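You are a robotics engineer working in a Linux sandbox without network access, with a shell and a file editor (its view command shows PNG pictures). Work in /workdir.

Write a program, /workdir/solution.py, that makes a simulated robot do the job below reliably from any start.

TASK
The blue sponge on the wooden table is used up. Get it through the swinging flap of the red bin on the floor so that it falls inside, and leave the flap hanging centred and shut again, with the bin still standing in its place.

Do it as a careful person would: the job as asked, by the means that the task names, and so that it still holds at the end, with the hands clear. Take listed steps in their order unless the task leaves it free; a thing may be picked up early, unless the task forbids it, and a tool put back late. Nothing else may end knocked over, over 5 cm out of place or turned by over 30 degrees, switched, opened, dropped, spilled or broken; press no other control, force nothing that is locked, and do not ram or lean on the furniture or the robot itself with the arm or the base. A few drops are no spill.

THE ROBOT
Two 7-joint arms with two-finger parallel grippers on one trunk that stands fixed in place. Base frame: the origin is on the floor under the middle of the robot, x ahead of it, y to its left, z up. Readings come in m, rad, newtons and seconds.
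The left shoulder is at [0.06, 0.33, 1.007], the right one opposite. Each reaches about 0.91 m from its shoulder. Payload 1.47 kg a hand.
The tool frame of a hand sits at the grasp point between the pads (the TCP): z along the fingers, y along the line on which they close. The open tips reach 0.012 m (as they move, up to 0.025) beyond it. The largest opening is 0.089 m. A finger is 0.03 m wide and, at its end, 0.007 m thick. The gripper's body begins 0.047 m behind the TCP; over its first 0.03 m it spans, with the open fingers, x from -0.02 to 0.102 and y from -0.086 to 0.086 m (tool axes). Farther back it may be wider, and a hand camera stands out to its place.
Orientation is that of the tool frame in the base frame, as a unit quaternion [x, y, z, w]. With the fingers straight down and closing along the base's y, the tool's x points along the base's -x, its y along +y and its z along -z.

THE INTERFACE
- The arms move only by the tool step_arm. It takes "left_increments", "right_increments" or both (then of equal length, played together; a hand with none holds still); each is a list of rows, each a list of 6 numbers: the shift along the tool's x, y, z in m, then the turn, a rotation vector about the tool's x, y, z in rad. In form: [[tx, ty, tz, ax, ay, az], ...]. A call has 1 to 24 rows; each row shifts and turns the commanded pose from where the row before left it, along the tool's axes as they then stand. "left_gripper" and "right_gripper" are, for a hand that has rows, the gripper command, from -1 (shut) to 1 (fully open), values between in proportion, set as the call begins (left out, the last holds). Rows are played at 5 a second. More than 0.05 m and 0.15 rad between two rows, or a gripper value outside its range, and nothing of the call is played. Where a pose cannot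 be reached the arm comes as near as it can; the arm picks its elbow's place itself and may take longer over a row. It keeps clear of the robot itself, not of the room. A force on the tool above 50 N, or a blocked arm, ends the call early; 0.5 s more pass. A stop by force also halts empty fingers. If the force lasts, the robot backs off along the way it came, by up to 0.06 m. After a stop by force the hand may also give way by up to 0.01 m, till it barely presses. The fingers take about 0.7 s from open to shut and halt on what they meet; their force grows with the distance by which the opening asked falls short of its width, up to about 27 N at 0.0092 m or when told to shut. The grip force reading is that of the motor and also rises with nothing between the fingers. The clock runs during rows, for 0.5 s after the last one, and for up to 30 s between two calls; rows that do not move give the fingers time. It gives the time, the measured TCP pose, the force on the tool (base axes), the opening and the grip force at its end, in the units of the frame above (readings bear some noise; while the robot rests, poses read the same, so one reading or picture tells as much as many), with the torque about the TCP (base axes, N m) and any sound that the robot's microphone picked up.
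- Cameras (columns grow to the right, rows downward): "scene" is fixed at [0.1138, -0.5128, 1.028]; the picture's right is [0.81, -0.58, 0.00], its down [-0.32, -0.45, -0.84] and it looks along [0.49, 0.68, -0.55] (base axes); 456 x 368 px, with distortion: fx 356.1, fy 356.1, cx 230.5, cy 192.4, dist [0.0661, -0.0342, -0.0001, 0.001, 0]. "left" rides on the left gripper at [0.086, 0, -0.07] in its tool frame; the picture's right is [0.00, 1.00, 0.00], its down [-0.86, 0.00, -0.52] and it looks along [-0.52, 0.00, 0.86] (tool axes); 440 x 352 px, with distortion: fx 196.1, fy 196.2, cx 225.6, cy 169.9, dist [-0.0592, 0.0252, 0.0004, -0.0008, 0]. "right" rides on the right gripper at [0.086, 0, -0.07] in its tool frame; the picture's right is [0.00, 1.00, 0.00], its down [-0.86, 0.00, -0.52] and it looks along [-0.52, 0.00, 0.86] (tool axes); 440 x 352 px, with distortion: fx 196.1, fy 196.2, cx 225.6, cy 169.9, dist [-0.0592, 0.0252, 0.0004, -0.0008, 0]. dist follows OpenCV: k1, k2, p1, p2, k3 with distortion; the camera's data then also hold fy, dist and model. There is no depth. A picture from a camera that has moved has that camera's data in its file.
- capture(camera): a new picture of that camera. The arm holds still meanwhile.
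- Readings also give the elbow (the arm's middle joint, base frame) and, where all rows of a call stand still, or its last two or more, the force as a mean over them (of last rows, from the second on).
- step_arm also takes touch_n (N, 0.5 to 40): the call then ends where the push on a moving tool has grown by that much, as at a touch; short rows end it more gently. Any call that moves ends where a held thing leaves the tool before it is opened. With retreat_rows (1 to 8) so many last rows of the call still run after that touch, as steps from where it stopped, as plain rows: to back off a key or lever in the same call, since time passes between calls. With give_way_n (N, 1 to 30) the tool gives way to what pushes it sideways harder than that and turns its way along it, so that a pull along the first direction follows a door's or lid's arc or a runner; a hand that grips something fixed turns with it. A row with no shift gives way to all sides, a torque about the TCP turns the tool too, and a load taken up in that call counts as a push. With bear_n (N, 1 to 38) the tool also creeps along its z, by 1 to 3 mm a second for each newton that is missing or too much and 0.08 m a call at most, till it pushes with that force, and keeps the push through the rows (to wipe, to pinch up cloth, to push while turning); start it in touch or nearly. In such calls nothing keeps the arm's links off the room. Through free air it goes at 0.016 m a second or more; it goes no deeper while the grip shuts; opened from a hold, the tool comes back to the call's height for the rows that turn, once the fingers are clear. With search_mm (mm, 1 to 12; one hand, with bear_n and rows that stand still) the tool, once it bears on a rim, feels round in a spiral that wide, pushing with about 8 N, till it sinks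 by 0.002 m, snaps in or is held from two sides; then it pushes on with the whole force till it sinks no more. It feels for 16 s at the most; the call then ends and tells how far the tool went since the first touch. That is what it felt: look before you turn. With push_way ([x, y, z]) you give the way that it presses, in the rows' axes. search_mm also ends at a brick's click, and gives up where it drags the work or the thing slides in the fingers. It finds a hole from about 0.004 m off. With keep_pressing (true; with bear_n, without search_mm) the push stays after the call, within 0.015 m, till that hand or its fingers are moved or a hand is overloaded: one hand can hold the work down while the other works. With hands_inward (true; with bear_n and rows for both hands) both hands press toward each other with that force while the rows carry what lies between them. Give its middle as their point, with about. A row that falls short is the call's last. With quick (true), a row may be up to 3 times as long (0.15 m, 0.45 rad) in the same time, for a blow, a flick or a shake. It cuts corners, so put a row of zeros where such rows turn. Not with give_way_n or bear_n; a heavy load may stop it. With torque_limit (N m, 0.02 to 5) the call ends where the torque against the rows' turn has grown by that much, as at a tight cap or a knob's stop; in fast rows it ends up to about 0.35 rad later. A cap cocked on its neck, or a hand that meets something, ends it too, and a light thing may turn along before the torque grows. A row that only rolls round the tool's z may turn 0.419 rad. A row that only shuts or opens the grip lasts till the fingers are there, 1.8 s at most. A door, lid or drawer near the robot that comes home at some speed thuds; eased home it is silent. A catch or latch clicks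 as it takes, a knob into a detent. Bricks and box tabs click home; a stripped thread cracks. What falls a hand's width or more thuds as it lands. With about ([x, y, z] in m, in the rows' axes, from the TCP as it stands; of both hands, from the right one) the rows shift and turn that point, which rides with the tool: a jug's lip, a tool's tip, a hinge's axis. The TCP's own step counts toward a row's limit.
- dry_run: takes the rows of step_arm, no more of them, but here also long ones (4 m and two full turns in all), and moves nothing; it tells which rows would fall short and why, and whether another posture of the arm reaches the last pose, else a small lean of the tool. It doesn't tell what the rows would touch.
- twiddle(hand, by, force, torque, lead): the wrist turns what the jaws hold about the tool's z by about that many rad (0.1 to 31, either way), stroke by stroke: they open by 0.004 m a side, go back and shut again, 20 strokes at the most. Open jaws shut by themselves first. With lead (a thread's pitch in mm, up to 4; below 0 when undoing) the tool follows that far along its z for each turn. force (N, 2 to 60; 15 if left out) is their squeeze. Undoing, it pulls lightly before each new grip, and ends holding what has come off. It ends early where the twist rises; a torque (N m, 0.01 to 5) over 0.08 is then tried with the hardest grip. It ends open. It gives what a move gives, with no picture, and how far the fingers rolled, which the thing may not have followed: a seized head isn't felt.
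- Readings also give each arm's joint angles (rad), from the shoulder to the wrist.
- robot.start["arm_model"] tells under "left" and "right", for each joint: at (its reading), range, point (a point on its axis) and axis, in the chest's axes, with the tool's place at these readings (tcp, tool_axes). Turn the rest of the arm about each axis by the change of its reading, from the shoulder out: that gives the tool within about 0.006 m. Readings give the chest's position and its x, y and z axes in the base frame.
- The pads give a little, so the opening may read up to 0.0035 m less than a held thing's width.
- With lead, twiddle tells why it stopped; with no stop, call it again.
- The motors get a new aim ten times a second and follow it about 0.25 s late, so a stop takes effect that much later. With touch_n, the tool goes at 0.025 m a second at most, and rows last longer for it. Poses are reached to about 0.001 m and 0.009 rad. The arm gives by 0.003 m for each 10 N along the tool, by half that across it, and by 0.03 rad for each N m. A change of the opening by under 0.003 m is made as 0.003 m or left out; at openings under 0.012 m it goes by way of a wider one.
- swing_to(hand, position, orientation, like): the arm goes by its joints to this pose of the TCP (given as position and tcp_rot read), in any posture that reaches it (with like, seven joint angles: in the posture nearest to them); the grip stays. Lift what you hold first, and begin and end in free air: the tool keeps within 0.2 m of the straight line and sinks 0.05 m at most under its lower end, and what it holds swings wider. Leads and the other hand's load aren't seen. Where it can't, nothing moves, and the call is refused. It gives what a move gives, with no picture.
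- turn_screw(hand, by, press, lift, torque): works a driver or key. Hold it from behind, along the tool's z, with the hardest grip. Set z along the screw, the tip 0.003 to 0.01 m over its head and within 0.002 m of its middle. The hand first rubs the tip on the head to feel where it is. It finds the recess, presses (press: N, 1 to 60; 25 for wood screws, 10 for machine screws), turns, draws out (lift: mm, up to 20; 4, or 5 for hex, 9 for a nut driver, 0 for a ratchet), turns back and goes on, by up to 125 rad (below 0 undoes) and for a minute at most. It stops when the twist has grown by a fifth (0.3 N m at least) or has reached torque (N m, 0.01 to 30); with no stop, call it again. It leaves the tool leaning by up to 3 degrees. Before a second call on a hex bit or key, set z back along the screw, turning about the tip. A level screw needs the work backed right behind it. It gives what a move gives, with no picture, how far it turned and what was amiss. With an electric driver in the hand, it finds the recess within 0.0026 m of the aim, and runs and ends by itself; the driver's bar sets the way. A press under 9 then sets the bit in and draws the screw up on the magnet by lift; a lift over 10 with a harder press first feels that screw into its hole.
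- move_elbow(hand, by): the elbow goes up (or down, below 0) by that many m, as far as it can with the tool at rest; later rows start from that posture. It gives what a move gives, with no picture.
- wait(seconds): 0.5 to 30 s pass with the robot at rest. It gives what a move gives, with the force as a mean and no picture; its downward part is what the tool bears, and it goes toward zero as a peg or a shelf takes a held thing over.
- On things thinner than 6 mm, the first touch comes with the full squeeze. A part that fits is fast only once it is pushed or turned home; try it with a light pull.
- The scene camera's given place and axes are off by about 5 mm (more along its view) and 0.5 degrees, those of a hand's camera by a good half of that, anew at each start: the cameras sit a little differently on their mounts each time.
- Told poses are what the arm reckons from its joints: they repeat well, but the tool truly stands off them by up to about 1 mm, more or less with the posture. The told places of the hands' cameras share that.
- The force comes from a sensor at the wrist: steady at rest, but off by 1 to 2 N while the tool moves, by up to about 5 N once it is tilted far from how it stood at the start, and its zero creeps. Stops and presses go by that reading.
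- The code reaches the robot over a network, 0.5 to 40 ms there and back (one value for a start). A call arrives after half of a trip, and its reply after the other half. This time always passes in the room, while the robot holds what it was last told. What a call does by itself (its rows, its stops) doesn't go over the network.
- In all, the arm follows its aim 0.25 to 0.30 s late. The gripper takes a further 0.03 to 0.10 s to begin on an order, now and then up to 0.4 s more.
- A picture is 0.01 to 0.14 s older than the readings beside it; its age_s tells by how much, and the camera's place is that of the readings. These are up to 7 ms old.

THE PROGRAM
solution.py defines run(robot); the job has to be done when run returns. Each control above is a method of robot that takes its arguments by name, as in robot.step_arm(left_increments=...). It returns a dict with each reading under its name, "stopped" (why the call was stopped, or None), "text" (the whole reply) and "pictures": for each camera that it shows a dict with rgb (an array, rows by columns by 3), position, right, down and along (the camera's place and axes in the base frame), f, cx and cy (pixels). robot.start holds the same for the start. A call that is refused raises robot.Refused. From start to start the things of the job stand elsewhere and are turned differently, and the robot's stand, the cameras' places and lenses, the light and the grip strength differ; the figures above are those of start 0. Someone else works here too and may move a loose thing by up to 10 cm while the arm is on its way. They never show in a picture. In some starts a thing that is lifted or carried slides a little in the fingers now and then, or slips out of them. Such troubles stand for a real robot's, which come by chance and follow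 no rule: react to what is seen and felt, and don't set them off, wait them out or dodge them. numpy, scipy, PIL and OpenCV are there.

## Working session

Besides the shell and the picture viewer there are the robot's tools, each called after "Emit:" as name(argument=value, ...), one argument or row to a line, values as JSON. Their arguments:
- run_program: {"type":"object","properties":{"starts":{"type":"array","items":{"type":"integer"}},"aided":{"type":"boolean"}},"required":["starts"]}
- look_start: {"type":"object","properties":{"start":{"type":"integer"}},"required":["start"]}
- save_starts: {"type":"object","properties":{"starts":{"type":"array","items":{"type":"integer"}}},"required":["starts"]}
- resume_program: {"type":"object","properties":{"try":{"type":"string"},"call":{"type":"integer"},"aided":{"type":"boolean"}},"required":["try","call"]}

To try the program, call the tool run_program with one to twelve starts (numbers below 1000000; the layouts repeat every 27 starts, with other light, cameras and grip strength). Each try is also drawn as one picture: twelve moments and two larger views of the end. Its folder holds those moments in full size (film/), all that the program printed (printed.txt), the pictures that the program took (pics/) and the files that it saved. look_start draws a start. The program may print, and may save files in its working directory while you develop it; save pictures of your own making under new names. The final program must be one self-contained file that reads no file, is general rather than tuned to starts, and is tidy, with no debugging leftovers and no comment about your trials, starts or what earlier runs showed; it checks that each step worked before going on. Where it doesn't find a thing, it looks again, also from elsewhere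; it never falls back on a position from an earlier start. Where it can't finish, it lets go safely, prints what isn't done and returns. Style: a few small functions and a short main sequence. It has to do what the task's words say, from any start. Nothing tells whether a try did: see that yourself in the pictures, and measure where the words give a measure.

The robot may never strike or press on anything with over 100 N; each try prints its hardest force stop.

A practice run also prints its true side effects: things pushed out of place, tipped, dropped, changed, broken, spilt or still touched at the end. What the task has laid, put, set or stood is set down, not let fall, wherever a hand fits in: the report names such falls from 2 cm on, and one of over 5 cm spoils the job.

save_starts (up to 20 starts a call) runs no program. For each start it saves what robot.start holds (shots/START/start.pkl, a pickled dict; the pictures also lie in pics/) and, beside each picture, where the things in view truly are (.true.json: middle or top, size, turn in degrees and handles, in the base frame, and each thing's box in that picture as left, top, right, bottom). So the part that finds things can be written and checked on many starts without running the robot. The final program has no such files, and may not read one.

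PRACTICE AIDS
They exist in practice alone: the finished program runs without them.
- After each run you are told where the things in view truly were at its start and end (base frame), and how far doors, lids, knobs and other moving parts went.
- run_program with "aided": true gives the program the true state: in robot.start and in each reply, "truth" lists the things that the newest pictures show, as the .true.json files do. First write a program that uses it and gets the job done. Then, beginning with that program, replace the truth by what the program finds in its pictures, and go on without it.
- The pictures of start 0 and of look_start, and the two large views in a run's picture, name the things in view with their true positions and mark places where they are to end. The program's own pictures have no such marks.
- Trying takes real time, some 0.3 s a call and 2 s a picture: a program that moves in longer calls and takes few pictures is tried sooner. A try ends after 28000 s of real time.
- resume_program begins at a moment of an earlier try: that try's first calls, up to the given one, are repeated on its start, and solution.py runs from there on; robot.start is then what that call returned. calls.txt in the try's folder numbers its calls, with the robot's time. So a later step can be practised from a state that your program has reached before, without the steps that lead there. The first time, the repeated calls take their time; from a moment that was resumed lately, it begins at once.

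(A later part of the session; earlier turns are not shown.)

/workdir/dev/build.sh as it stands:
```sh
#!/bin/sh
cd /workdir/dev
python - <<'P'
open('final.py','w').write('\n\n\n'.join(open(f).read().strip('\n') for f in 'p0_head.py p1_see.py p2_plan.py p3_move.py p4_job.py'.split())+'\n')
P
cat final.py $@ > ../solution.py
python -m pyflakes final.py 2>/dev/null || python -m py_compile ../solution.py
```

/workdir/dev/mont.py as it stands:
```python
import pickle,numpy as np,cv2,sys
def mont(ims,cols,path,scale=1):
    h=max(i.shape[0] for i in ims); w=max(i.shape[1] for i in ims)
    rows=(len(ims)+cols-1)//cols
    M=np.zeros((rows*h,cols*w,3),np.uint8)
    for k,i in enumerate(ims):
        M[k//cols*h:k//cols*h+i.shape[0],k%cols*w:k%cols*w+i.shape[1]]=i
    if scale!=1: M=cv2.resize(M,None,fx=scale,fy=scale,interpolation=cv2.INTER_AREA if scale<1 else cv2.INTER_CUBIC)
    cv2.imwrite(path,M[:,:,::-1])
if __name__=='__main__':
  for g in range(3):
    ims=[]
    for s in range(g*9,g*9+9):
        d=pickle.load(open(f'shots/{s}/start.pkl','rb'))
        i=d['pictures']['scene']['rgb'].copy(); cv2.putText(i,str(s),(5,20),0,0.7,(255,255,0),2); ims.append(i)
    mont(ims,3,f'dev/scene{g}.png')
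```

Emit:
run_program(
  starts=[79,81025,81022,81020,81024,81000,81001,81002,81003,81004,81005,81006],
  aided=false,
)

```text
start 79: the program ran to its end; ended at 206 s after 112 calls; force stops 0; side effects: none; picture: runs/029_start79/film.png
truly, at the start (base frame, m): sponge middle [0.764, 0.509, 0.838]; oily rag bin middle [0.762, 0.001, 0.249], turned 7.0 degrees; oily rag bin flap middle [0.762, -0.002, 0.456], turned to 0.0 degrees (shut 0.0, open -62.0)
truly, at the end (base frame, m): oily rag bin middle [0.762, 0.001, 0.249], turned 7.0 degrees; abrasive pad middle [0.403, 0.686, 0.831]
truly, parts that move: oily rag bin flap turns from 0 (shut) to -62 (open) degrees: 0 at the start, -62 to 0 on the way, -0.9 at the end
[4] table (693 276 44.9) 0.84
[4] bin (763 -1 6.5 0.8) 0.85
[4] sponge (764 510 135.2) 0.035 [0.84 0.57 0.36]
[5] bin (760 -1 6.5 0.3) 0.84
[5]   push left -4.4 aim -58.0
[6] bin (762 -0 6.5 -61.2) 0.87
[7] sponge (765 513 135.1) 0.035 [0.91 0.12 0.63]
[9]   picked left -4.8 opening 0.0285
[11] bin (763 -4 6.7 -61.4) 0.76
[11]   push right -3.5 aim -3.0
[12] bin (762 3 6.8 -5.0) 0.86
[12]   push right -3.5 aim 2.0
[13] bin (762 2 6.8 -0.8) 0.84
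clock 205.8

start 81025: the program ran to its end; ended at 214 s after 114 calls; force stops 0; side effects: none; picture: runs/029_start81025/film.png
truly, at the start (base frame, m): sponge middle [0.764, 0.509, 0.838]; oily rag bin middle [0.762, 0.001, 0.249], turned 7.0 degrees; blunt centre punch middle [0.618, 0.69, 0.826], turned -43.0 degrees
truly, at the end (base frame, m): oily rag bin middle [0.762, 0.001, 0.249], turned 7.0 degrees; abrasive pad middle [0.403, 0.686, 0.831]
truly, parts that move: oily rag bin flap turns from 0 (shut) to -62 (open) degrees: 0 at the start, -61.7 to 0 on the way, -1.2 at the end
[4] table (700 276 45.1) 0.82
[4] bin (763 -2 6.6 -0.0) 0.86
[4] sponge (763 510 -44.8) 0.035 [0.85 0.53 0.35]
[5] bin (761 0 6.5 0.3) 0.87
[5]   push left -4.4 aim -58.0
[6] bin (763 1 6.5 -61.9) 0.86
[7] sponge (767 508 135.1) 0.035 [0.91 0.48 0.64]
[8] sponge (768 508 135.1) 0.035 [0.92 0.48 0.66]
[10]   picked left -4.8 opening 0.0287
[12] bin (759 -2 6.5 -61.8) 0.85
[12]   push right -3.5 aim -3.0
[13] bin (766 -4 6.3 -3.9) 0.83
[13]   push right -3.5 aim 0.9
[14] bin (766 -4 6.5 -1.3) 0.84
clock 214.4

start 81022: the program ran to its end; ended at 211 s after 113 calls; force stops 0; side effects: none; picture: runs/029_start81022/film.png
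truly, at the start (base frame, m): sponge middle [0.481, 0.58, 0.838]; oily rag bin middle [0.584, 0.003, 0.249], turned -67.0 degrees; oily rag bin flap middle [0.582, 0.002, 0.456], turned to 0.0 degrees (shut 0.0, open -62.0)
truly, at the end (base frame, m): oily rag bin middle [0.584, 0.003, 0.249], turned -67.0 degrees; blunt centre punch middle [0.336, 0.76, 0.826], turned -43.0 degrees
truly, parts that move: oily rag bin flap turns from 0 (shut) to -62 (open) degrees: 0 at the start, -0.7 to 55.9 on the way, -0.7 at the end; drum pump crank turns from 0 (shut) to 360 (open) degrees: 0 at the start, 0 to 0 on the way, 0 at the end
[4] table (412 346 44.9) 0.91
[4] bin (584 2 113.2 3.7) 0.80
[4] sponge (479 581 135.3) 0.035 [0.92 0.27 0.37]
[5] bin (584 1 113.1 -0.1) 0.78
[5]   push right -3.6 aim -58.0
[6] bin (593 3 112.9 -55.9) 0.84
[7] sponge (482 580 134.6) 0.035 [0.83 0.42 0.64]
[9]   picked left -4.3 opening 0.0291
[11] bin (583 2 113.1 -55.3) 0.81
[11]   push left -3.4 aim -3.0
[12] bin (582 3 113.3 -6.3) 0.80
[12]   push left -3.4 aim 3.3
[13] bin (585 1 113.2 0.6) 0.79
clock 211.4

start 81020: the program ran to its end; ended at 241 s after 136 calls; force stops 0; side effects: none; picture: runs/029_start81020/film.png
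truly, at the start (base frame, m): sponge middle [0.933, 0.014, 0.838]; oily rag bin middle [0.467, 0.006, 0.249], turned -153.0 degrees; oily rag bin flap middle [0.466, 0.008, 0.456], turned to 0.0 degrees (shut 0.0, open -62.0)
truly, at the end (base frame, m): oily rag bin middle [0.467, 0.006, 0.249], turned -153.0 degrees; drum pump crank middle [0.445, -0.516, 0.789], turned to 0.0 degrees (shut 0.0, open 360.0)
truly, parts that move: oily rag bin flap turns from 0 (shut) to -62 (open) degrees: 0 at the start, -56.2 to 0.5 on the way, 0.5 at the end; drum pump crank turns from 0 (shut) to 360 (open) degrees: 0 at the start, 0 to 0 on the way, 0 at the end
[4] table (701 83 -44.8) 0.56
[4] bin (467 6 27.5 -4.3) 0.82
[4] sponge (938 14 45.6) 0.035 [0.73 0.31 0.35]
[5] bin (468 2 28.2 0.8) 0.88
[5]   push right -3.5 aim 58.0
[6] bin (468 2 27.9 56.3) 0.81
[7] sponge (928 12 45.2) 0.035 [0.78 0.33 0.33]
[8] sponge (927 12 45.3) 0.035 [0.78 0.35 0.4 ]
[11] sponge (838 71 60.9) 0.035 [0.89 0.49 0.62]
[12] sponge (839 68 60.8) 0.035 [0.82 0.42 0.51]
[14]   picked right -7.5 opening 0.0288
[15] bin_in_place True 0.35
[16] bin (468 2 28.1 55.6) 0.76
[16]   push left -3.4 aim 3.0
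[17] bin (468 7 27.8 2.8) 0.78
[17]   push left -3.4 aim 0.2
[18] bin (467 8 27.5 -0.4) 0.81
clock 240.5

start 81024: the program ran to its end; ended at 205 s after 107 calls; force stops 0; side effects: none; picture: runs/029_start81024/film.png
truly, at the start (base frame, m): sponge middle [0.4, 0.52, 0.838]; oily rag bin middle [0.601, 0.236, 0.249], turned 48.0 degrees; drum pump crank middle [0.429, -0.2, 0.789], turned to 0.0 degrees (shut 0.0, open 360.0); polishing compound middle [0.585, 0.52, 0.834], turned -90.0 degrees; oily rag bin flap middle [0.603, 0.234, 0.456], turned to 0.0 degrees (shut 0.0, open -62.0); polishing compound middle [0.645, 0.52, 0.834], turned -90.0 degrees; polishing compound middle [0.705, 0.52, 0.834], turned -90.0 degrees
truly, at the end (base frame, m): oily rag bin middle [0.601, 0.236, 0.249], turned 48.0 degrees; polishing compound middle [0.585, 0.52, 0.834], turned -90.0 degrees; blunt centre punch middle [0.425, 0.75, 0.826], turned -88.0 degrees; polishing compound middle [0.645, 0.52, 0.834], turned -90.0 degrees; blunt centre punch middle [0.485, 0.75, 0.826], turned -92.0 degrees
truly, parts that move: drum pump crank turns from 0 (shut) to 360 (open) degrees: 0 at the start, 0 to 0 on the way, 0 at the end; oily rag bin flap turns from 0 (shut) to -62 (open) degrees: 0 at the start, -54.4 to 0.8 on the way, 0.8 at the end
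[4] table (196 400 -0.1) 0.79
[4] bin (598 238 48.3 -6.4) 0.66
[4] sponge (398 520 90.0) 0.035 [0.88 0.23 0.35]
[5] bin (600 238 48.2 0.0) 0.66
[5]   push left -3.7 aim -58.0
[6] bin (600 232 48.4 -54.3) 0.76
[7] sponge (397 520 90.1) 0.035 [0.79 0.41 0.64]
[9]   picked left -4.3 opening 0.0300
[11] bin (600 234 48.2 -54.1) 0.80
[11]   push left -3.4 aim -3.0
[12] bin (600 238 48.0 -4.6) 0.62
[12]   push left -3.4 aim 1.6
[13] bin (601 233 48.4 1.1) 0.80
clock 204.6

start 81000: the program ran to its end; ended at 217 s after 117 calls; force stops 0; side effects: none; picture: runs/029_start81000/film.png
truly, at the start (base frame, m): sponge middle [0.6, 0.32, 0.838]; oily rag bin middle [0.532, 0.026, 0.249], turned 175.0 degrees; drum pump crank middle [0.629, -0.4, 0.789], turned to 0.0 degrees (shut 0.0, open 360.0); oily rag bin flap middle [0.532, 0.028, 0.456], turned to 0.0 degrees (shut 0.0, open -62.0)
truly, at the end (base frame, m): oily rag bin middle [0.532, 0.026, 0.249], turned 175.0 degrees; abrasive pad middle [0.47, 0.7, 0.831]; blunt centre punch middle [0.625, 0.55, 0.826], turned -88.0 degrees
truly, parts that move: drum pump crank turns from 0 (shut) to 360 (open) degrees: 0 at the start, 0 to 0 on the way, 0 at the end; oily rag bin flap turns from 0 (shut) to -62 (open) degrees: 0 at the start, -55.2 to 0 on the way, -0.8 at the end
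[4] table (383 198 0.0) 0.79
[4] bin (531 24 175.5 -1.0) 0.73
[4] sponge (600 323 89.4) 0.035 [0.91 0.25 0.23]
[5] bin (534 23 175.7 0.5) 0.81
[5]   push right -3.5 aim -58.0
[6] bin (532 22 175.3 -55.2) 0.86
[7] sponge (600 317 90.1) 0.035 [0.82 0.4  0.63]
[8] sponge (601 317 90.2) 0.035 [0.85 0.42 0.63]
[10]   picked left -4.3 opening 0.0307
[12] bin (532 22 175.5 -55.1) 0.84
[12]   push right -3.4 aim -3.0
[13] bin (530 23 175.4 -2.0) 0.81
[13]   push right -3.4 aim -1.0
[14] bin (531 23 175.4 -0.7) 0.82
clock 216.8

start 81001: the program ran to its end; ended at 210 s after 114 calls; force stops 0; side effects: none; picture: runs/029_start81001/film.png
truly, at the start (base frame, m): sponge middle [0.65, 0.32, 0.838]; oily rag bin middle [0.743, 0.068, 0.249], turned -93.0 degrees; drum pump crank middle [0.679, -0.4, 0.789], turned to 0.0 degrees (shut 0.0, open 360.0)
truly, at the end (base frame, m): oily rag bin middle [0.743, 0.068, 0.249], turned -93.0 degrees; abrasive pad middle [0.52, 0.7, 0.831]
truly, parts that move: drum pump crank turns from 0 (shut) to 360 (open) degrees: 0 at the start, 0 to 0 on the way, 0 at the end; oily rag bin flap turns from 0 (shut) to -62 (open) degrees: 0 at the start, 0 to 56.5 on the way, 0.5 at the end
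[4] table (438 194 0.1) 0.68
[4] bin (744 66 87.0 3.3) 0.60
[4] sponge (652 320 90.1) 0.035 [0.91 0.28 0.26]
[5] bin (741 63 87.2 0.4) 0.87
[5]   push right -5.0 aim -58.0
[6] bin (741 63 87.3 -56.3) 0.81
[7] sponge (652 321 90.1) 0.035 [0.84 0.41 0.63]
[9]   picked left -4.3 opening 0.0300
[11] bin (741 64 87.4 -56.5) 0.83
[11]   push right -6.2 aim -3.0
[12] bin (740 64 87.1 -5.5) 0.85
[12]   push right -6.2 aim 2.5
[13] bin (739 64 87.3 -0.5) 0.84
clock 210.4

start 81002: the program ran to its end; ended at 198 s after 107 calls; force stops 0; side effects: none; picture: runs/029_start81002/film.png
truly, at the start (base frame, m): sponge middle [0.6, 0.32, 0.838]; oily rag bin middle [0.729, -0.013, 0.249], turned -63.0 degrees; drum pump crank middle [0.629, -0.4, 0.789], turned to 0.0 degrees (shut 0.0, open 360.0)
truly, at the end (base frame, m): oily rag bin middle [0.729, -0.013, 0.249], turned -63.0 degrees; abrasive pad middle [0.47, 0.7, 0.831]; blunt centre punch middle [0.625, 0.55, 0.826], turned -88.0 degrees
truly, parts that move: drum pump crank turns from 0 (shut) to 360 (open) degrees: 0 at the start, 0 to 0 on the way, 0 at the end; oily rag bin flap turns from 0 (shut) to -62 (open) degrees: 0 at the start, -0.3 to 57 on the way, -0.3 at the end
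[4] table (385 197 0.0) 0.82
[4] bin (729 -13 117.1 -4.6) 0.65
[4] sponge (600 321 89.8) 0.035 [0.93 0.35 0.31]
[5] bin (733 -15 117.3 0.1) 0.86
[5]   push left -4.4 aim -58.0
[6] bin (729 -9 117.4 -56.6) 0.89
[7] sponge (595 319 90.0) 0.035 [0.83 0.42 0.62]
[8] sponge (595 319 90.1) 0.035 [0.82 0.42 0.63]
[10]   picked left -4.3 opening 0.0304
[12] bin (731 -10 117.2 -57.1) 0.90
[12]   push left -4.7 aim -3.0
[13] bin (733 -15 117.4 -5.1) 0.87
[13]   push left -4.7 aim 2.1
[14] bin (733 -15 117.3 0.7) 0.84
clock 197.6

start 81003: the program ran to its end; ended at 219 s after 114 calls; force stops 0; side effects: none; picture: runs/029_start81003/film.png
truly, at the start (base frame, m): sponge middle [0.6, 0.32, 0.838]; oily rag bin middle [0.475, -0.012, 0.249], turned 9.0 degrees; drum pump crank middle [0.629, -0.4, 0.789], turned to 0.0 degrees (shut 0.0, open 360.0); oily rag bin flap middle [0.475, -0.014, 0.456], turned to 0.0 degrees (shut 0.0, open -62.0)
truly, at the end (base frame, m): oily rag bin middle [0.475, -0.012, 0.249], turned 9.0 degrees; abrasive pad middle [0.47, 0.7, 0.831]; blunt centre punch middle [0.625, 0.55, 0.826], turned -88.0 degrees
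truly, parts that move: drum pump crank turns from 0 (shut) to 360 (open) degrees: 0 at the start, 0 to 0 on the way, 0 at the end; oily rag bin flap turns from 0 (shut) to -62 (open) degrees: 0 at the start, 0 to 57.9 on the way, -0 at the end
[4] table (387 199 0.0) 0.75
[4] bin (477 -12 9.3 4.2) 0.77
[4] sponge (601 322 89.9) 0.035 [0.96 0.35 0.29]
[5] bin (474 -14 9.0 -0.1) 0.85
[5]   push right -3.6 aim 58.0
[6] bin (474 -14 9.1 57.6) 0.78
[7] sponge (600 316 90.0) 0.035 [0.85 0.33 0.65]
[8] sponge (601 316 90.1) 0.035 [0.85 0.42 0.64]
[10]   picked left -4.3 opening 0.0308
[12] bin (479 -12 9.5 57.6) 0.77
[12]   push right -3.4 aim 3.0
[13] bin (474 -15 9.0 3.4) 0.83
[13]   push right -3.4 aim -0.4
[14] bin (473 -13 9.0 -0.1) 0.85
clock 219.4

start 81004: the program ran to its end; ended at 210 s after 115 calls; force stops 0; side effects: none; picture: runs/029_start81004/film.png
truly, at the start (base frame, m): sponge middle [0.6, 0.32, 0.838]; oily rag bin middle [0.56, -0.036, 0.249], turned 146.0 degrees; drum pump crank middle [0.629, -0.4, 0.789], turned to 0.0 degrees (shut 0.0, open 360.0); oily rag bin flap middle [0.561, -0.034, 0.456], turned to 0.0 degrees (shut 0.0, open -62.0)
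truly, at the end (base frame, m): oily rag bin middle [0.56, -0.036, 0.249], turned 146.0 degrees; abrasive pad middle [0.47, 0.7, 0.831]; blunt centre punch middle [0.625, 0.55, 0.826], turned -88.0 degrees
truly, parts that move: drum pump crank turns from 0 (shut) to 360 (open) degrees: 0 at the start, 0 to 0 on the way, 0 at the end; oily rag bin flap turns from 0 (shut) to -62 (open) degrees: 0 at the start, -54.6 to 0 on the way, -1.1 at the end
[4] table (384 196 -0.4) 0.82
[4] bin (556 -38 145.7 4.6) 0.72
[4] sponge (597 320 89.5) 0.035 [0.9  0.36 0.36]
[5] bin (559 -36 146.4 0.8) 0.80
[5]   push right -3.5 aim -58.0
[6] bin (558 -36 146.0 -54.5) 0.84
[7] sponge (603 319 89.7) 0.035 [0.83 0.41 0.64]
[8] sponge (604 320 89.7) 0.035 [0.84 0.4  0.63]
[10]   picked left -4.3 opening 0.0296
[12] bin (566 -35 145.8 -54.5) 0.86
[12]   push left -3.4 aim -3.0
[13] bin (566 -35 146.0 -3.4) 0.79
[13]   push left -3.4 aim 0.4
[14] bin (566 -35 146.0 -0.8) 0.79
clock 210.4

start 81005: the program ran to its end; ended at 218 s after 116 calls; force stops 0; side effects: none; picture: runs/029_start81005/film.png
truly, at the start (base frame, m): sponge middle [0.6, 0.32, 0.838]; oily rag bin middle [0.442, -0.057, 0.249], turned 152.0 degrees; drum pump crank middle [0.629, -0.4, 0.789], turned to 0.0 degrees (shut 0.0, open 360.0); oily rag bin flap middle [0.443, -0.055, 0.456], turned to 0.0 degrees (shut 0.0, open -62.0)
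truly, at the end (base frame, m): oily rag bin middle [0.442, -0.057, 0.249], turned 152.0 degrees; abrasive pad middle [0.47, 0.7, 0.831]; blunt centre punch middle [0.625, 0.55, 0.826], turned -88.0 degrees
truly, parts that move: drum pump crank turns from 0 (shut) to 360 (open) degrees: 0 at the start, 0 to 0 on the way, 0 at the end; oily rag bin flap turns from 0 (shut) to -62 (open) degrees: 0 at the start, -58.4 to 0 on the way, -0.1 at the end
[4] table (384 196 -0.3) 0.79
[4] bin (442 -54 151.8 3.4) 0.73
[4] sponge (601 322 89.8) 0.035 [0.89 0.41 0.34]
[5] bin (446 -56 151.9 -0.2) 0.77
[5]   push right -3.5 aim -58.0
[6] bin (446 -58 151.7 -58.8) 0.80
[7] sponge (600 318 89.8) 0.035 [0.79 0.4  0.63]
[9]   picked left -4.3 opening 0.0292
[11] bin (440 -61 151.8 -58.8) 0.85
[11]   push right -3.4 aim -3.0
[12] bin (440 -56 151.6 -3.5) 0.83
[12]   push right -3.4 aim 0.5
[13] bin (447 -56 151.9 -0.2) 0.76
clock 218.0

start 81006: the program ran to its end; ended at 215 s after 115 calls; force stops 0; side effects: none; picture: runs/029_start81006/film.png
truly, at the start (base frame, m): sponge middle [0.6, 0.32, 0.838]; oily rag bin middle [0.636, -0.018, 0.249], turned -106.0 degrees; drum pump crank middle [0.629, -0.4, 0.789], turned to 0.0 degrees (shut 0.0, open 360.0); oily rag bin flap middle [0.634, -0.018, 0.456], turned to 0.0 degrees (shut 0.0, open -62.0)
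truly, at the end (base frame, m): oily rag bin middle [0.636, -0.018, 0.249], turned -106.0 degrees; abrasive pad middle [0.47, 0.7, 0.831]; blunt centre punch middle [0.625, 0.55, 0.826], turned -88.0 degrees
truly, parts that move: drum pump crank turns from 0 (shut) to 360 (open) degrees: 0 at the start, 0 to 0 on the way, 0 at the end; oily rag bin flap turns from 0 (shut) to -62 (open) degrees: 0 at the start, 0 to 57.6 on the way, 2 at the end
[4] table (384 192 -0.2) 0.74
[4] bin (636 -23 73.6 6.4) 0.62
[4] sponge (600 320 89.6) 0.035 [0.91 0.25 0.31]
[5] bin (633 -20 73.6 0.9) 0.85
[5]   push right -3.7 aim -58.0
[6] bin (633 -18 73.5 -56.9) 0.80
[7] sponge (600 315 89.9) 0.035 [0.78 0.41 0.62]
[9]   picked left -4.3 opening 0.0300
[11] bin (630 -17 73.7 -57.1) 0.80
[11]   push right -3.6 aim -3.0
[12] bin (633 -22 73.8 -1.6) 0.84
[12]   push right -3.6 aim -1.4
[13] bin (633 -20 73.7 -1.1) 0.87
clock 214.9
```

View /workdir/runs/029_start81025/film.png

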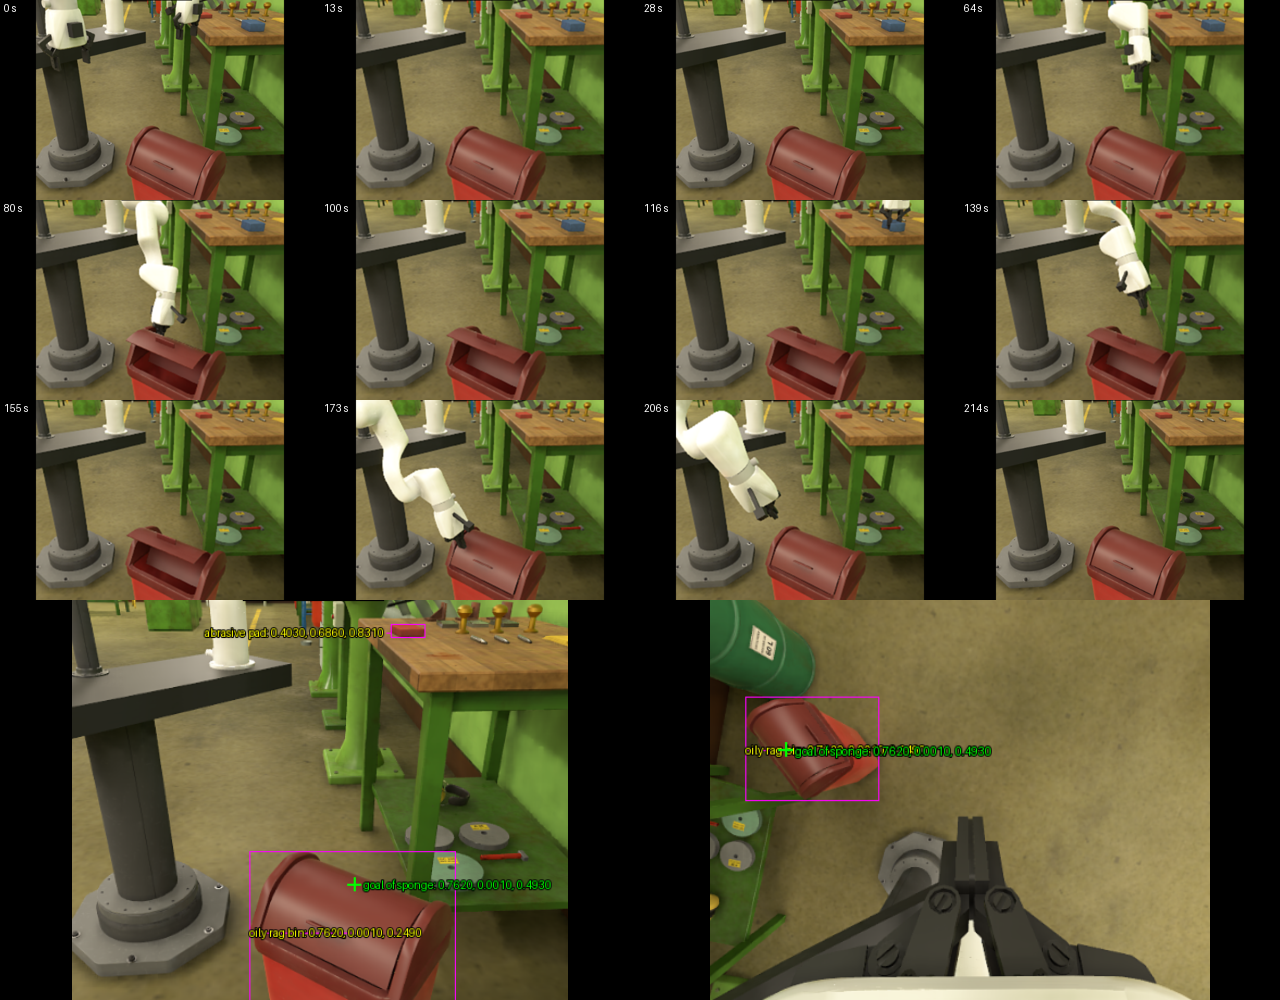

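```bash
cd /workdir/dev; cat sheet.py; python sheet.py 029
```

```text
import sys,pickle,cv2,glob
sys.path.insert(0,'/workdir/dev')
from mont import mont
ims=[]
for r in sorted(glob.glob('/workdir/runs/%s_*'%sys.argv[1])):
    L=pickle.load(open(r+'/log.pkl','rb'))
    k=max(i for i,l in enumerate(L) if l[0]=='let_fall')
    for j in (k,k+1,len(L)-4):
        i=L[j][2]['rgb'].copy(); cv2.putText(i,r.split('start')[-1]+' '+L[j][0],(5,25),0,0.8,(255,255,0),2); ims.append(i)
mont(ims,6,'/workdir/dev/v.png',0.55)
```

View /workdir/dev/v.png

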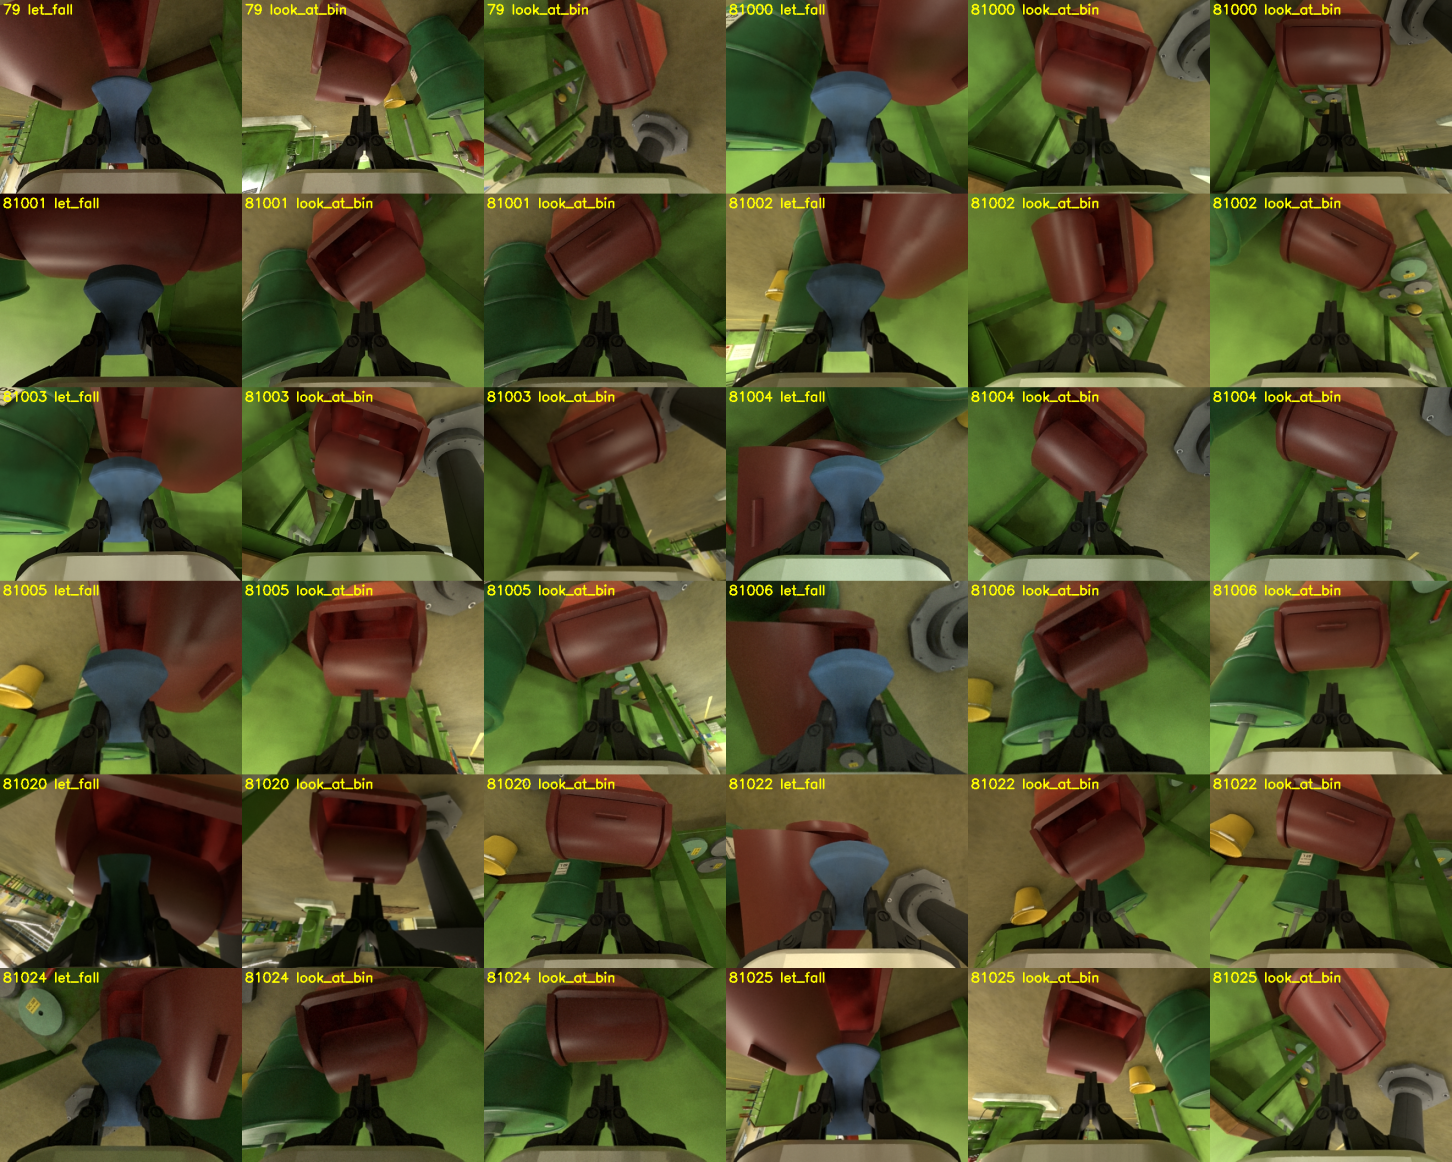

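```bash
cd /workdir/dev; ./build.sh; cmp final.py ../solution.py && echo same; rm -rf /workdir/__pycache__; wc -l ../solution.py; awk 'length>110{print FILENAME": "FNR": "length}' ../solution.py; python -m pyflakes ../solution.py; grep -n "print\|open(\|pickle\|truth\|DEBUG\|#" ../solution.py; python - <<'E'
import ast
src=open('/workdir/solution.py').read();t=ast.parse(src)
names=[n.name for n in ast.walk(t) if isinstance(n,(ast.FunctionDef,ast.ClassDef))]+[x.id for n in t.body if isinstance(n,ast.Assign) for tg in n.targets for x in ast.walk(tg) if isinstance(x,ast.Name)]
import re
print([n for n in names if len(re.findall(r'\b%s\b'%n,src))<2])
E
```

```text
same
981 ../solution.py
20:OPEN = 0.089                              # widest opening of the fingers
21:TIP_REACH = 0.025                         # shut fingertips beyond the TCP
22:TABLE_Z = 0.82                            # height of the table top
23:SPONGE = np.array([0.097, 0.062, 0.035])  # length, width, thickness
24:PIVOT_Z = 0.484                           # height of the flap's hinge
25:FLAP_STOP = np.radians(62)                # the flap swings so far either way
26:FLAP_WIDE = np.radians(58)                # and is opened so far
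33:# ---------------------------------------------------------------- shapes
89:# ---------------------------------------------------------------- seeing
91:# hues: the range of a thing's hue, with soft ends; mix: the channel that shows its edges.
238:    # In sections, as a camera may have the far end behind it.
294:# ---------------------------------------------------------------- arms and obstacles
296:# Boxes (low corner, high corner, rounding in plan). The furniture is given from the
297:# table's near corner, with x toward the wall and y along the table's front.
299:    ((0, 0, 0.778), (0.56, 1.0, 0.814), 0),          # table top
300:    ((0.025, 0.025, 0.72), (0.535, 1.0, 0.78), 0),   # apron
301:    ((0.02, 0.02, 0), (0.075, 0.075, 0.78), 0),      # front leg
302:    ((0.485, 0.02, 0), (0.54, 0.075, 0.78), 0),      # back leg
303:    ((0.05, 0.45, 0.8), (0.56, 1.0, 0.92), 0),       # tools on the table
304:    ((0.60, -2, 0), (1, 2, 3), 0),                   # wall
305:    ((0.35, -0.59, 0), (0.35, -0.59, 0.62), 0.2),    # drum
306:    ((0.14, -0.65, 0.6), (0.39, -0.52, 0.97), 0),    # pump and crank
307:    ((0.05, -0.9, 0.5), (0.3, -0.65, 0.97), 0),      # hose
313:# Balls round the right arm's links, from the shoulder, with all joints at zero:
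314:# (joint that carries it, x, y, z, radius).
328:# Edges of the shut fingers, from the middle of their tips.
331:AMPLE = 0.03  # more clearance than this is no better
454:# ---------------------------------------------------------------- planning
561:        tumble = (bottom - 0.385) * (12 + 20 * np.abs(tool[:, 2, 1]))  # it rolls off a finger beneath it
657:# ---------------------------------------------------------------- moving
749:# ---------------------------------------------------------------- the job
962:    """Ends the enclosed steps when one can't be done, and prints what is left undone."""
966:        print(f"{undone}: {why}.")
['run']
python3.13: No module named pyflakes
```

Emit:
run_program(
  starts=[81007,81008,81009,81010,81011,81012,81013,81014,81015,81016,81017,81018],
  aided=false,
)

```text
start 81007: the program ran to its end; ended at 209 s after 111 calls; force stops 0; side effects: none; picture: runs/030_start81007/film.png
truly, at the start (base frame, m): sponge middle [0.6, 0.37, 0.838]; oily rag bin middle [0.594, 0.076, 0.249], turned 17.0 degrees; drum pump crank middle [0.629, -0.35, 0.789], turned to 0.0 degrees (shut 0.0, open 360.0); oily rag bin flap middle [0.595, 0.074, 0.456], turned to 0.0 degrees (shut 0.0, open -62.0)
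truly, at the end (base frame, m): oily rag bin middle [0.594, 0.076, 0.249], turned 17.0 degrees; abrasive pad middle [0.47, 0.75, 0.831]; blunt centre punch middle [0.625, 0.6, 0.826], turned -88.0 degrees
truly, parts that move: drum pump crank turns from 0 (shut) to 360 (open) degrees: 0 at the start, 0 to 0 on the way, 0 at the end; oily rag bin flap turns from 0 (shut) to -62 (open) degrees: 0 at the start, 0 to 56.7 on the way, 0.2 at the end

start 81008: the program ran to its end; ended at 231 s after 127 calls; force stops 0; side effects: none; picture: runs/030_start81008/film.png
truly, at the start (base frame, m): sponge middle [0.65, 0.32, 0.838]; oily rag bin middle [0.674, -0.011, 0.249], turned -171.0 degrees; drum pump crank middle [0.679, -0.4, 0.789], turned to 0.0 degrees (shut 0.0, open 360.0); oily rag bin flap middle [0.674, -0.009, 0.456], turned to 0.0 degrees (shut 0.0, open -62.0)
truly, at the end (base frame, m): oily rag bin middle [0.674, -0.011, 0.249], turned -171.0 degrees; abrasive pad middle [0.52, 0.7, 0.831]
truly, parts that move: drum pump crank turns from 0 (shut) to 360 (open) degrees: 0 at the start, 0 to 0 on the way, 0 at the end; oily rag bin flap turns from 0 (shut) to -62 (open) degrees: 0 at the start, -0.3 to 57.2 on the way, -0.3 at the end

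start 81009: the program ran to its end; ended at 218 s after 116 calls; force stops 0; side effects: none; picture: runs/030_start81009/film.png
truly, at the start (base frame, m): sponge middle [0.6, 0.32, 0.838]; oily rag bin middle [0.698, -0.054, 0.249], turned -154.0 degrees; drum pump crank middle [0.629, -0.4, 0.789], turned to 0.0 degrees (shut 0.0, open 360.0); oily rag bin flap middle [0.697, -0.052, 0.456], turned to 0.0 degrees (shut 0.0, open -62.0)
truly, at the end (base frame, m): oily rag bin middle [0.698, -0.054, 0.249], turned -154.0 degrees; abrasive pad middle [0.47, 0.7, 0.831]; blunt centre punch middle [0.625, 0.55, 0.826], turned -88.0 degrees
truly, parts that move: drum pump crank turns from 0 (shut) to 360 (open) degrees: 0 at the start, 0 to 0 on the way, 0 at the end; oily rag bin flap turns from 0 (shut) to -62 (open) degrees: 0 at the start, -1.6 to 59.5 on the way, -1.6 at the end

start 81010: the program ran to its end; ended at 209 s after 110 calls; force stops 0; side effects: none; picture: runs/030_start81010/film.png
truly, at the start (base frame, m): sponge middle [0.6, 0.32, 0.838]; oily rag bin middle [0.546, 0.037, 0.249], turned 33.0 degrees; drum pump crank middle [0.629, -0.4, 0.789], turned to 0.0 degrees (shut 0.0, open 360.0); oily rag bin flap middle [0.547, 0.035, 0.456], turned to 0.0 degrees (shut 0.0, open -62.0)
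truly, at the end (base frame, m): oily rag bin middle [0.546, 0.037, 0.249], turned 33.0 degrees; abrasive pad middle [0.47, 0.7, 0.831]; blunt centre punch middle [0.625, 0.55, 0.826], turned -88.0 degrees
truly, parts that move: drum pump crank turns from 0 (shut) to 360 (open) degrees: 0 at the start, 0 to 0 on the way, 0 at the end; oily rag bin flap turns from 0 (shut) to -62 (open) degrees: 0 at the start, 0 to 59.1 on the way, 0.8 at the end

start 81011: the program ran to its end; ended at 240 s after 129 calls; force stops 0; side effects: none; picture: runs/030_start81011/film.png
truly, at the start (base frame, m): sponge middle [0.65, 0.37, 0.838]; oily rag bin middle [0.548, -0.003, 0.249], turned -151.0 degrees; drum pump crank middle [0.679, -0.35, 0.789], turned to 0.0 degrees (shut 0.0, open 360.0); oily rag bin flap middle [0.547, -0.001, 0.456], turned to 0.0 degrees (shut 0.0, open -62.0)
truly, at the end (base frame, m): sponge middle [0.57, 0.071, 0.022]; oily rag bin middle [0.548, -0.003, 0.249], turned -151.0 degrees; abrasive pad middle [0.52, 0.75, 0.831]
truly, parts that move: drum pump crank turns from 0 (shut) to 360 (open) degrees: 0 at the start, 0 to 0 on the way, 0 at the end; oily rag bin flap turns from 0 (shut) to -62 (open) degrees: 0 at the start, -1.4 to 58.3 on the way, -1.4 at the end

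start 81012: the program ran to its end; ended at 200 s after 108 calls; force stops 0; side effects: none; picture: runs/030_start81012/film.png
truly, at the start (base frame, m): sponge middle [0.65, 0.32, 0.838]; oily rag bin middle [0.426, 0.061, 0.249], turned 65.0 degrees; oily rag bin flap middle [0.428, 0.06, 0.456], turned to 0.0 degrees (shut 0.0, open -62.0); drum pump crank middle [0.679, -0.4, 0.789], turned to 0.0 degrees (shut 0.0, open 360.0)
truly, at the end (base frame, m): oily rag bin middle [0.426, 0.061, 0.249], turned 65.0 degrees; abrasive pad middle [0.52, 0.7, 0.831]
truly, parts that move: oily rag bin flap turns from 0 (shut) to -62 (open) degrees: 0 at the start, 0 to 57.3 on the way, 0.4 at the end; drum pump crank turns from 0 (shut) to 360 (open) degrees: 0 at the start, 0 to 0 on the way, 0 at the end

start 81013: the program ran to its end; ended at 216 s after 117 calls; force stops 0; side effects: none; picture: runs/030_start81013/film.png
truly, at the start (base frame, m): sponge middle [0.6, 0.37, 0.838]; oily rag bin middle [0.502, 0.096, 0.249], turned -11.0 degrees; drum pump crank middle [0.629, -0.35, 0.789], turned to 0.0 degrees (shut 0.0, open 360.0); oily rag bin flap middle [0.502, 0.094, 0.456], turned to 0.0 degrees (shut 0.0, open -62.0)
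truly, at the end (base frame, m): oily rag bin middle [0.502, 0.096, 0.249], turned -10.0 degrees; abrasive pad middle [0.47, 0.75, 0.831]; blunt centre punch middle [0.625, 0.6, 0.826], turned -88.0 degrees
truly, parts that move: drum pump crank turns from 0 (shut) to 360 (open) degrees: 0 at the start, 0 to 0 on the way, 0 at the end; oily rag bin flap turns from 0 (shut) to -62 (open) degrees: 0 at the start, 0 to 55.2 on the way, -0 at the end

start 81014: the program ran to its end; ended at 207 s after 109 calls; force stops 0; side effects: none; picture: runs/030_start81014/film.png
truly, at the start (base frame, m): sponge middle [0.65, 0.32, 0.838]; oily rag bin middle [0.539, -0.096, 0.249], turned 50.0 degrees; drum pump crank middle [0.679, -0.4, 0.789], turned to 0.0 degrees (shut 0.0, open 360.0); oily rag bin flap middle [0.541, -0.098, 0.456], turned to 0.0 degrees (shut 0.0, open -62.0); polishing compound middle [0.835, 0.32, 0.834], turned -90.0 degrees; polishing compound middle [0.895, 0.32, 0.834], turned -90.0 degrees
truly, at the end (base frame, m): oily rag bin middle [0.539, -0.096, 0.249], turned 50.0 degrees; abrasive pad middle [0.52, 0.7, 0.831]
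truly, parts that move: drum pump crank turns from 0 (shut) to 360 (open) degrees: 0 at the start, 0 to 0 on the way, 0 at the end; oily rag bin flap turns from 0 (shut) to -62 (open) degrees: 0 at the start, -59.9 to 0 on the way, -0.5 at the end

start 81015: the program ran to its end; ended at 210 s after 114 calls; force stops 0; side effects: none; picture: runs/030_start81015/film.png
truly, at the start (base frame, m): sponge middle [0.6, 0.37, 0.838]; oily rag bin middle [0.506, 0.037, 0.249], turned -116.0 degrees; drum pump crank middle [0.629, -0.35, 0.789], turned to 0.0 degrees (shut 0.0, open 360.0); oily rag bin flap middle [0.504, 0.038, 0.456], turned to 0.0 degrees (shut 0.0, open -62.0)
truly, at the end (base frame, m): sponge middle [0.489, 0.12, 0.022]; oily rag bin middle [0.506, 0.037, 0.249], turned -116.0 degrees; abrasive pad middle [0.47, 0.75, 0.831]; blunt centre punch middle [0.625, 0.6, 0.826], turned -88.0 degrees
truly, parts that move: drum pump crank turns from 0 (shut) to 360 (open) degrees: 0 at the start, 0 to 0 on the way, 0 at the end; oily rag bin flap turns from 0 (shut) to -62 (open) degrees: 0 at the start, -0.4 to 59 on the way, -0.4 at the end

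start 81016: the program ran to its end; ended at 218 s after 116 calls; force stops 0; side effects: none; picture: runs/030_start81016/film.png
truly, at the start (base frame, m): sponge middle [0.65, 0.27, 0.838]; oily rag bin middle [0.426, 0.028, 0.249], turned 0.0 degrees; oily rag bin flap middle [0.426, 0.026, 0.456], turned to 0.0 degrees (shut 0.0, open -62.0); drum pump crank middle [0.679, -0.45, 0.789], turned to 0.0 degrees (shut 0.0, open 360.0)
truly, at the end (base frame, m): oily rag bin middle [0.426, 0.028, 0.249], turned 0.0 degrees; abrasive pad middle [0.52, 0.65, 0.831]
truly, parts that move: oily rag bin flap turns from 0 (shut) to -62 (open) degrees: 0 at the start, 0 to 59.3 on the way, 0.7 at the end; drum pump crank turns from 0 (shut) to 360 (open) degrees: 0 at the start, 0 to 0 on the way, 0 at the end

start 81017: the program ran to its end; ended at 187 s after 103 calls; force stops 0; side effects: none; picture: runs/030_start81017/film.png
truly, at the start (base frame, m): sponge middle [0.6, 0.32, 0.838]; oily rag bin middle [0.787, 0.037, 0.249], turned -35.0 degrees; drum pump crank middle [0.629, -0.4, 0.789], turned to 0.0 degrees (shut 0.0, open 360.0)
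truly, at the end (base frame, m): oily rag bin middle [0.787, 0.037, 0.249], turned -35.0 degrees; abrasive pad middle [0.47, 0.7, 0.831]; blunt centre punch middle [0.625, 0.55, 0.826], turned -88.0 degrees
truly, parts that move: drum pump crank turns from 0 (shut) to 360 (open) degrees: 0 at the start, 0 to 0 on the way, 0 at the end; oily rag bin flap turns from 0 (shut) to -62 (open) degrees: 0 at the start, -0.2 to 55.9 on the way, -0.2 at the end

start 81018: the program ran to its end; ended at 202 s after 105 calls; force stops 0; side effects: none; picture: runs/030_start81018/film.png
truly, at the start (base frame, m): sponge middle [0.6, 0.37, 0.838]; oily rag bin middle [0.62, 0.03, 0.249], turned -178.0 degrees; drum pump crank middle [0.629, -0.35, 0.789], turned to 0.0 degrees (shut 0.0, open 360.0); oily rag bin flap middle [0.62, 0.032, 0.456], turned to 0.0 degrees (shut 0.0, open -62.0)
truly, at the end (base frame, m): oily rag bin middle [0.62, 0.03, 0.249], turned -178.0 degrees; abrasive pad middle [0.47, 0.75, 0.831]; blunt centre punch middle [0.625, 0.6, 0.826], turned -88.0 degrees
truly, parts that move: drum pump crank turns from 0 (shut) to 360 (open) degrees: 0 at the start, 0 to 0 on the way, 0 at the end; oily rag bin flap turns from 0 (shut) to -62 (open) degrees: 0 at the start, -56.8 to 0 on the way, -0.4 at the end
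```

```bash
cd /workdir/runs; ls 030_start81013 030_start81013/pics; head -c 1500 030_start81013/calls.txt; echo; for d in 030_*; do echo $d $(wc -c < $d/printed.txt) $(grep -ci "stop\|touch:" $d/calls.txt); done; grep -h "" 030_start81013/printed.txt; grep -n "yaw" -r /workdir/shots/13/pics/*.true.json | head -3 | cut -c1-400
```

```text
030_start81013:
calls.txt
film
film.png
pics
printed.txt
solution.py

030_start81013/pics:
000_left.json
000_left.png
000_right.json
000_right.png
000_scene.json
000_scene.png
007_left.json
007_left.png
009_right.json
009_right.png
022_left.json
022_left.png
024_right.json
024_right.png
026_scene.json
026_scene.png
034_right.json
034_right.png
057_left.json
057_left.png
064_left.json
064_left.png
068_left.json
068_left.png
071_left.json
071_left.png
080_left.json
080_left.png
091_left.json
091_left.png
114_right.json
114_right.png
130_right.json
130_right.png
136_left.json
136_left.png
138_right.json
138_right.png
140_scene.json
140_scene.png
1 2.2 s step_arm
2 4.9 s step_arm
3 7.1 s step_arm
4 10.0 s step_arm
5 11.0 s wait
6 11.0 s capture
7 12.1 s wait
8 12.1 s capture
9 13.5 s swing_to
10 15.0 s swing_to
11 16.4 s swing_to
12 17.9 s swing_to
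13 19.3 s swing_to
14 20.9 s swing_to
15 22.5 s swing_to
16 24.0 s swing_to
17 25.0 s wait
18 25.0 s capture
19 26.0 s wait
20 26.0 s capture
21 27.0 s wait
22 27.0 s capture
23 59.2 s swing_to
24 61.4 s swing_to
25 62.8 s swing_to
26 64.2 s swing_to
27 65.2 s wait
28 65.2 s capture
29 72.0 s swing_to
30 73.5 s swing_to
31 75.0 s swing_to
32 76.6 s swing_to
33 79.4 s swing_to
34 80.7 s swing_to
35 82.1 s swing_to
36 83.4 s swing_to
37 89.6 s step_arm
38 91.3 s step_arm
39 93.5 s step_arm
40 94.5 s wait
41 96.0 s step_arm
42 97.9 s swing_to
43 99.1 s swing_to
44 100.3 s swing_to
45 101.3 s wait
46 101.3 s capture
47 105.5 s swing_to
48 106.8 s swing_to
49 108.1 s swing_to
50 110.3 s step_arm
51 111.3 s wait
52 111.3 s capture
53 114.7 s step_arm
54 115.7 s wait
55 115.7 s capture
56 118.2 s step_arm
57 119.2 s wait
58 119.2 s capture
59 121.3 s step_arm
60 123.5 s step_arm
61 126.8 s swing_to
62 128.2 s swing_to
63 129.6 s swing_to
64 130.6 s wait
65 130.6 s capture
66 134.8 s step_arm
67 136.7 s step_arm
68 138.2 s step_arm
69 140.4 s step_arm
70 142.3 s swing_to
71 143.7 s swing_to
72 145.3 s swing_to
73 146.3 s wait
74 146.3 s capture
75 151.9 s swing_to
76 154.1 s swing_to
77 156.2 s swing_to
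78 157.6 s swing_to
79 160.4 s swing_to
80 161.9 s swing_to
81 163.3 s swing_to
030_start81007 0 0
030_start81008 0 0
030_start81009 0 0
030_start81010 0 0
030_start81011 0 0
030_start81012 0 0
030_start81013 0 0
030_start81014 0 0
030_start81015 0 0
030_start81016 0 0
030_start81017 0 0
030_start81018 0 0
/workdir/shots/13/pics/000_left.true.json:1:{"time_s": 0.0, "things": [{"name": "sponge", "centre": [0.6, 0.37, 0.838], "corners": [[0.569, 0.321, 0.842], [0.631, 0.321, 0.844], [0.631, 0.418, 0.842], [0.569, 0.418, 0.844]], "top_z": 0.855}, {"name": "oily rag bin", "centre": [0.502, 0.096, 0.249], "size": [0.32, 0.26, 0.497], "yaw": -11.0, "tilt": 0, "foot_top_z": [0.0, 0.497], "box": [127, 85, 2
/workdir/shots/13/pics/000_right.true.json:1:{"time_s": 0.0, "things": [{"name": "sponge", "centre": [0.6, 0.37, 0.838], "corners": [[0.569, 0.321, 0.842], [0.631, 0.321, 0.844], [0.631, 0.418, 0.842], [0.569, 0.418, 0.844]], "top_z": 0.855}, {"name": "oily rag bin", "centre": [0.502, 0.096, 0.249], "size": [0.32, 0.26, 0.497], "yaw": -11.0, "tilt": 0, "foot_top_z": [0.0, 0.497], "box": [251, -17,
/workdir/shots/13/pics/000_scene.true.json:1:{"time_s": 0.0, "things": [{"name": "sponge", "centre": [0.6, 0.37, 0.838], "corners": [[0.569, 0.321, 0.842], [0.631, 0.321, 0.844], [0.631, 0.418, 0.842], [0.569, 0.418, 0.844]], "top_z": 0.855, "box": [-1, 75, 103, 136]}, {"name": "oily rag bin", "centre": [0.502, 0.096, 0.249], "size": [0.32, 0.26, 0.497], "yaw": -11.0, "tilt": 0, "foot_top_z": [0.0
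```

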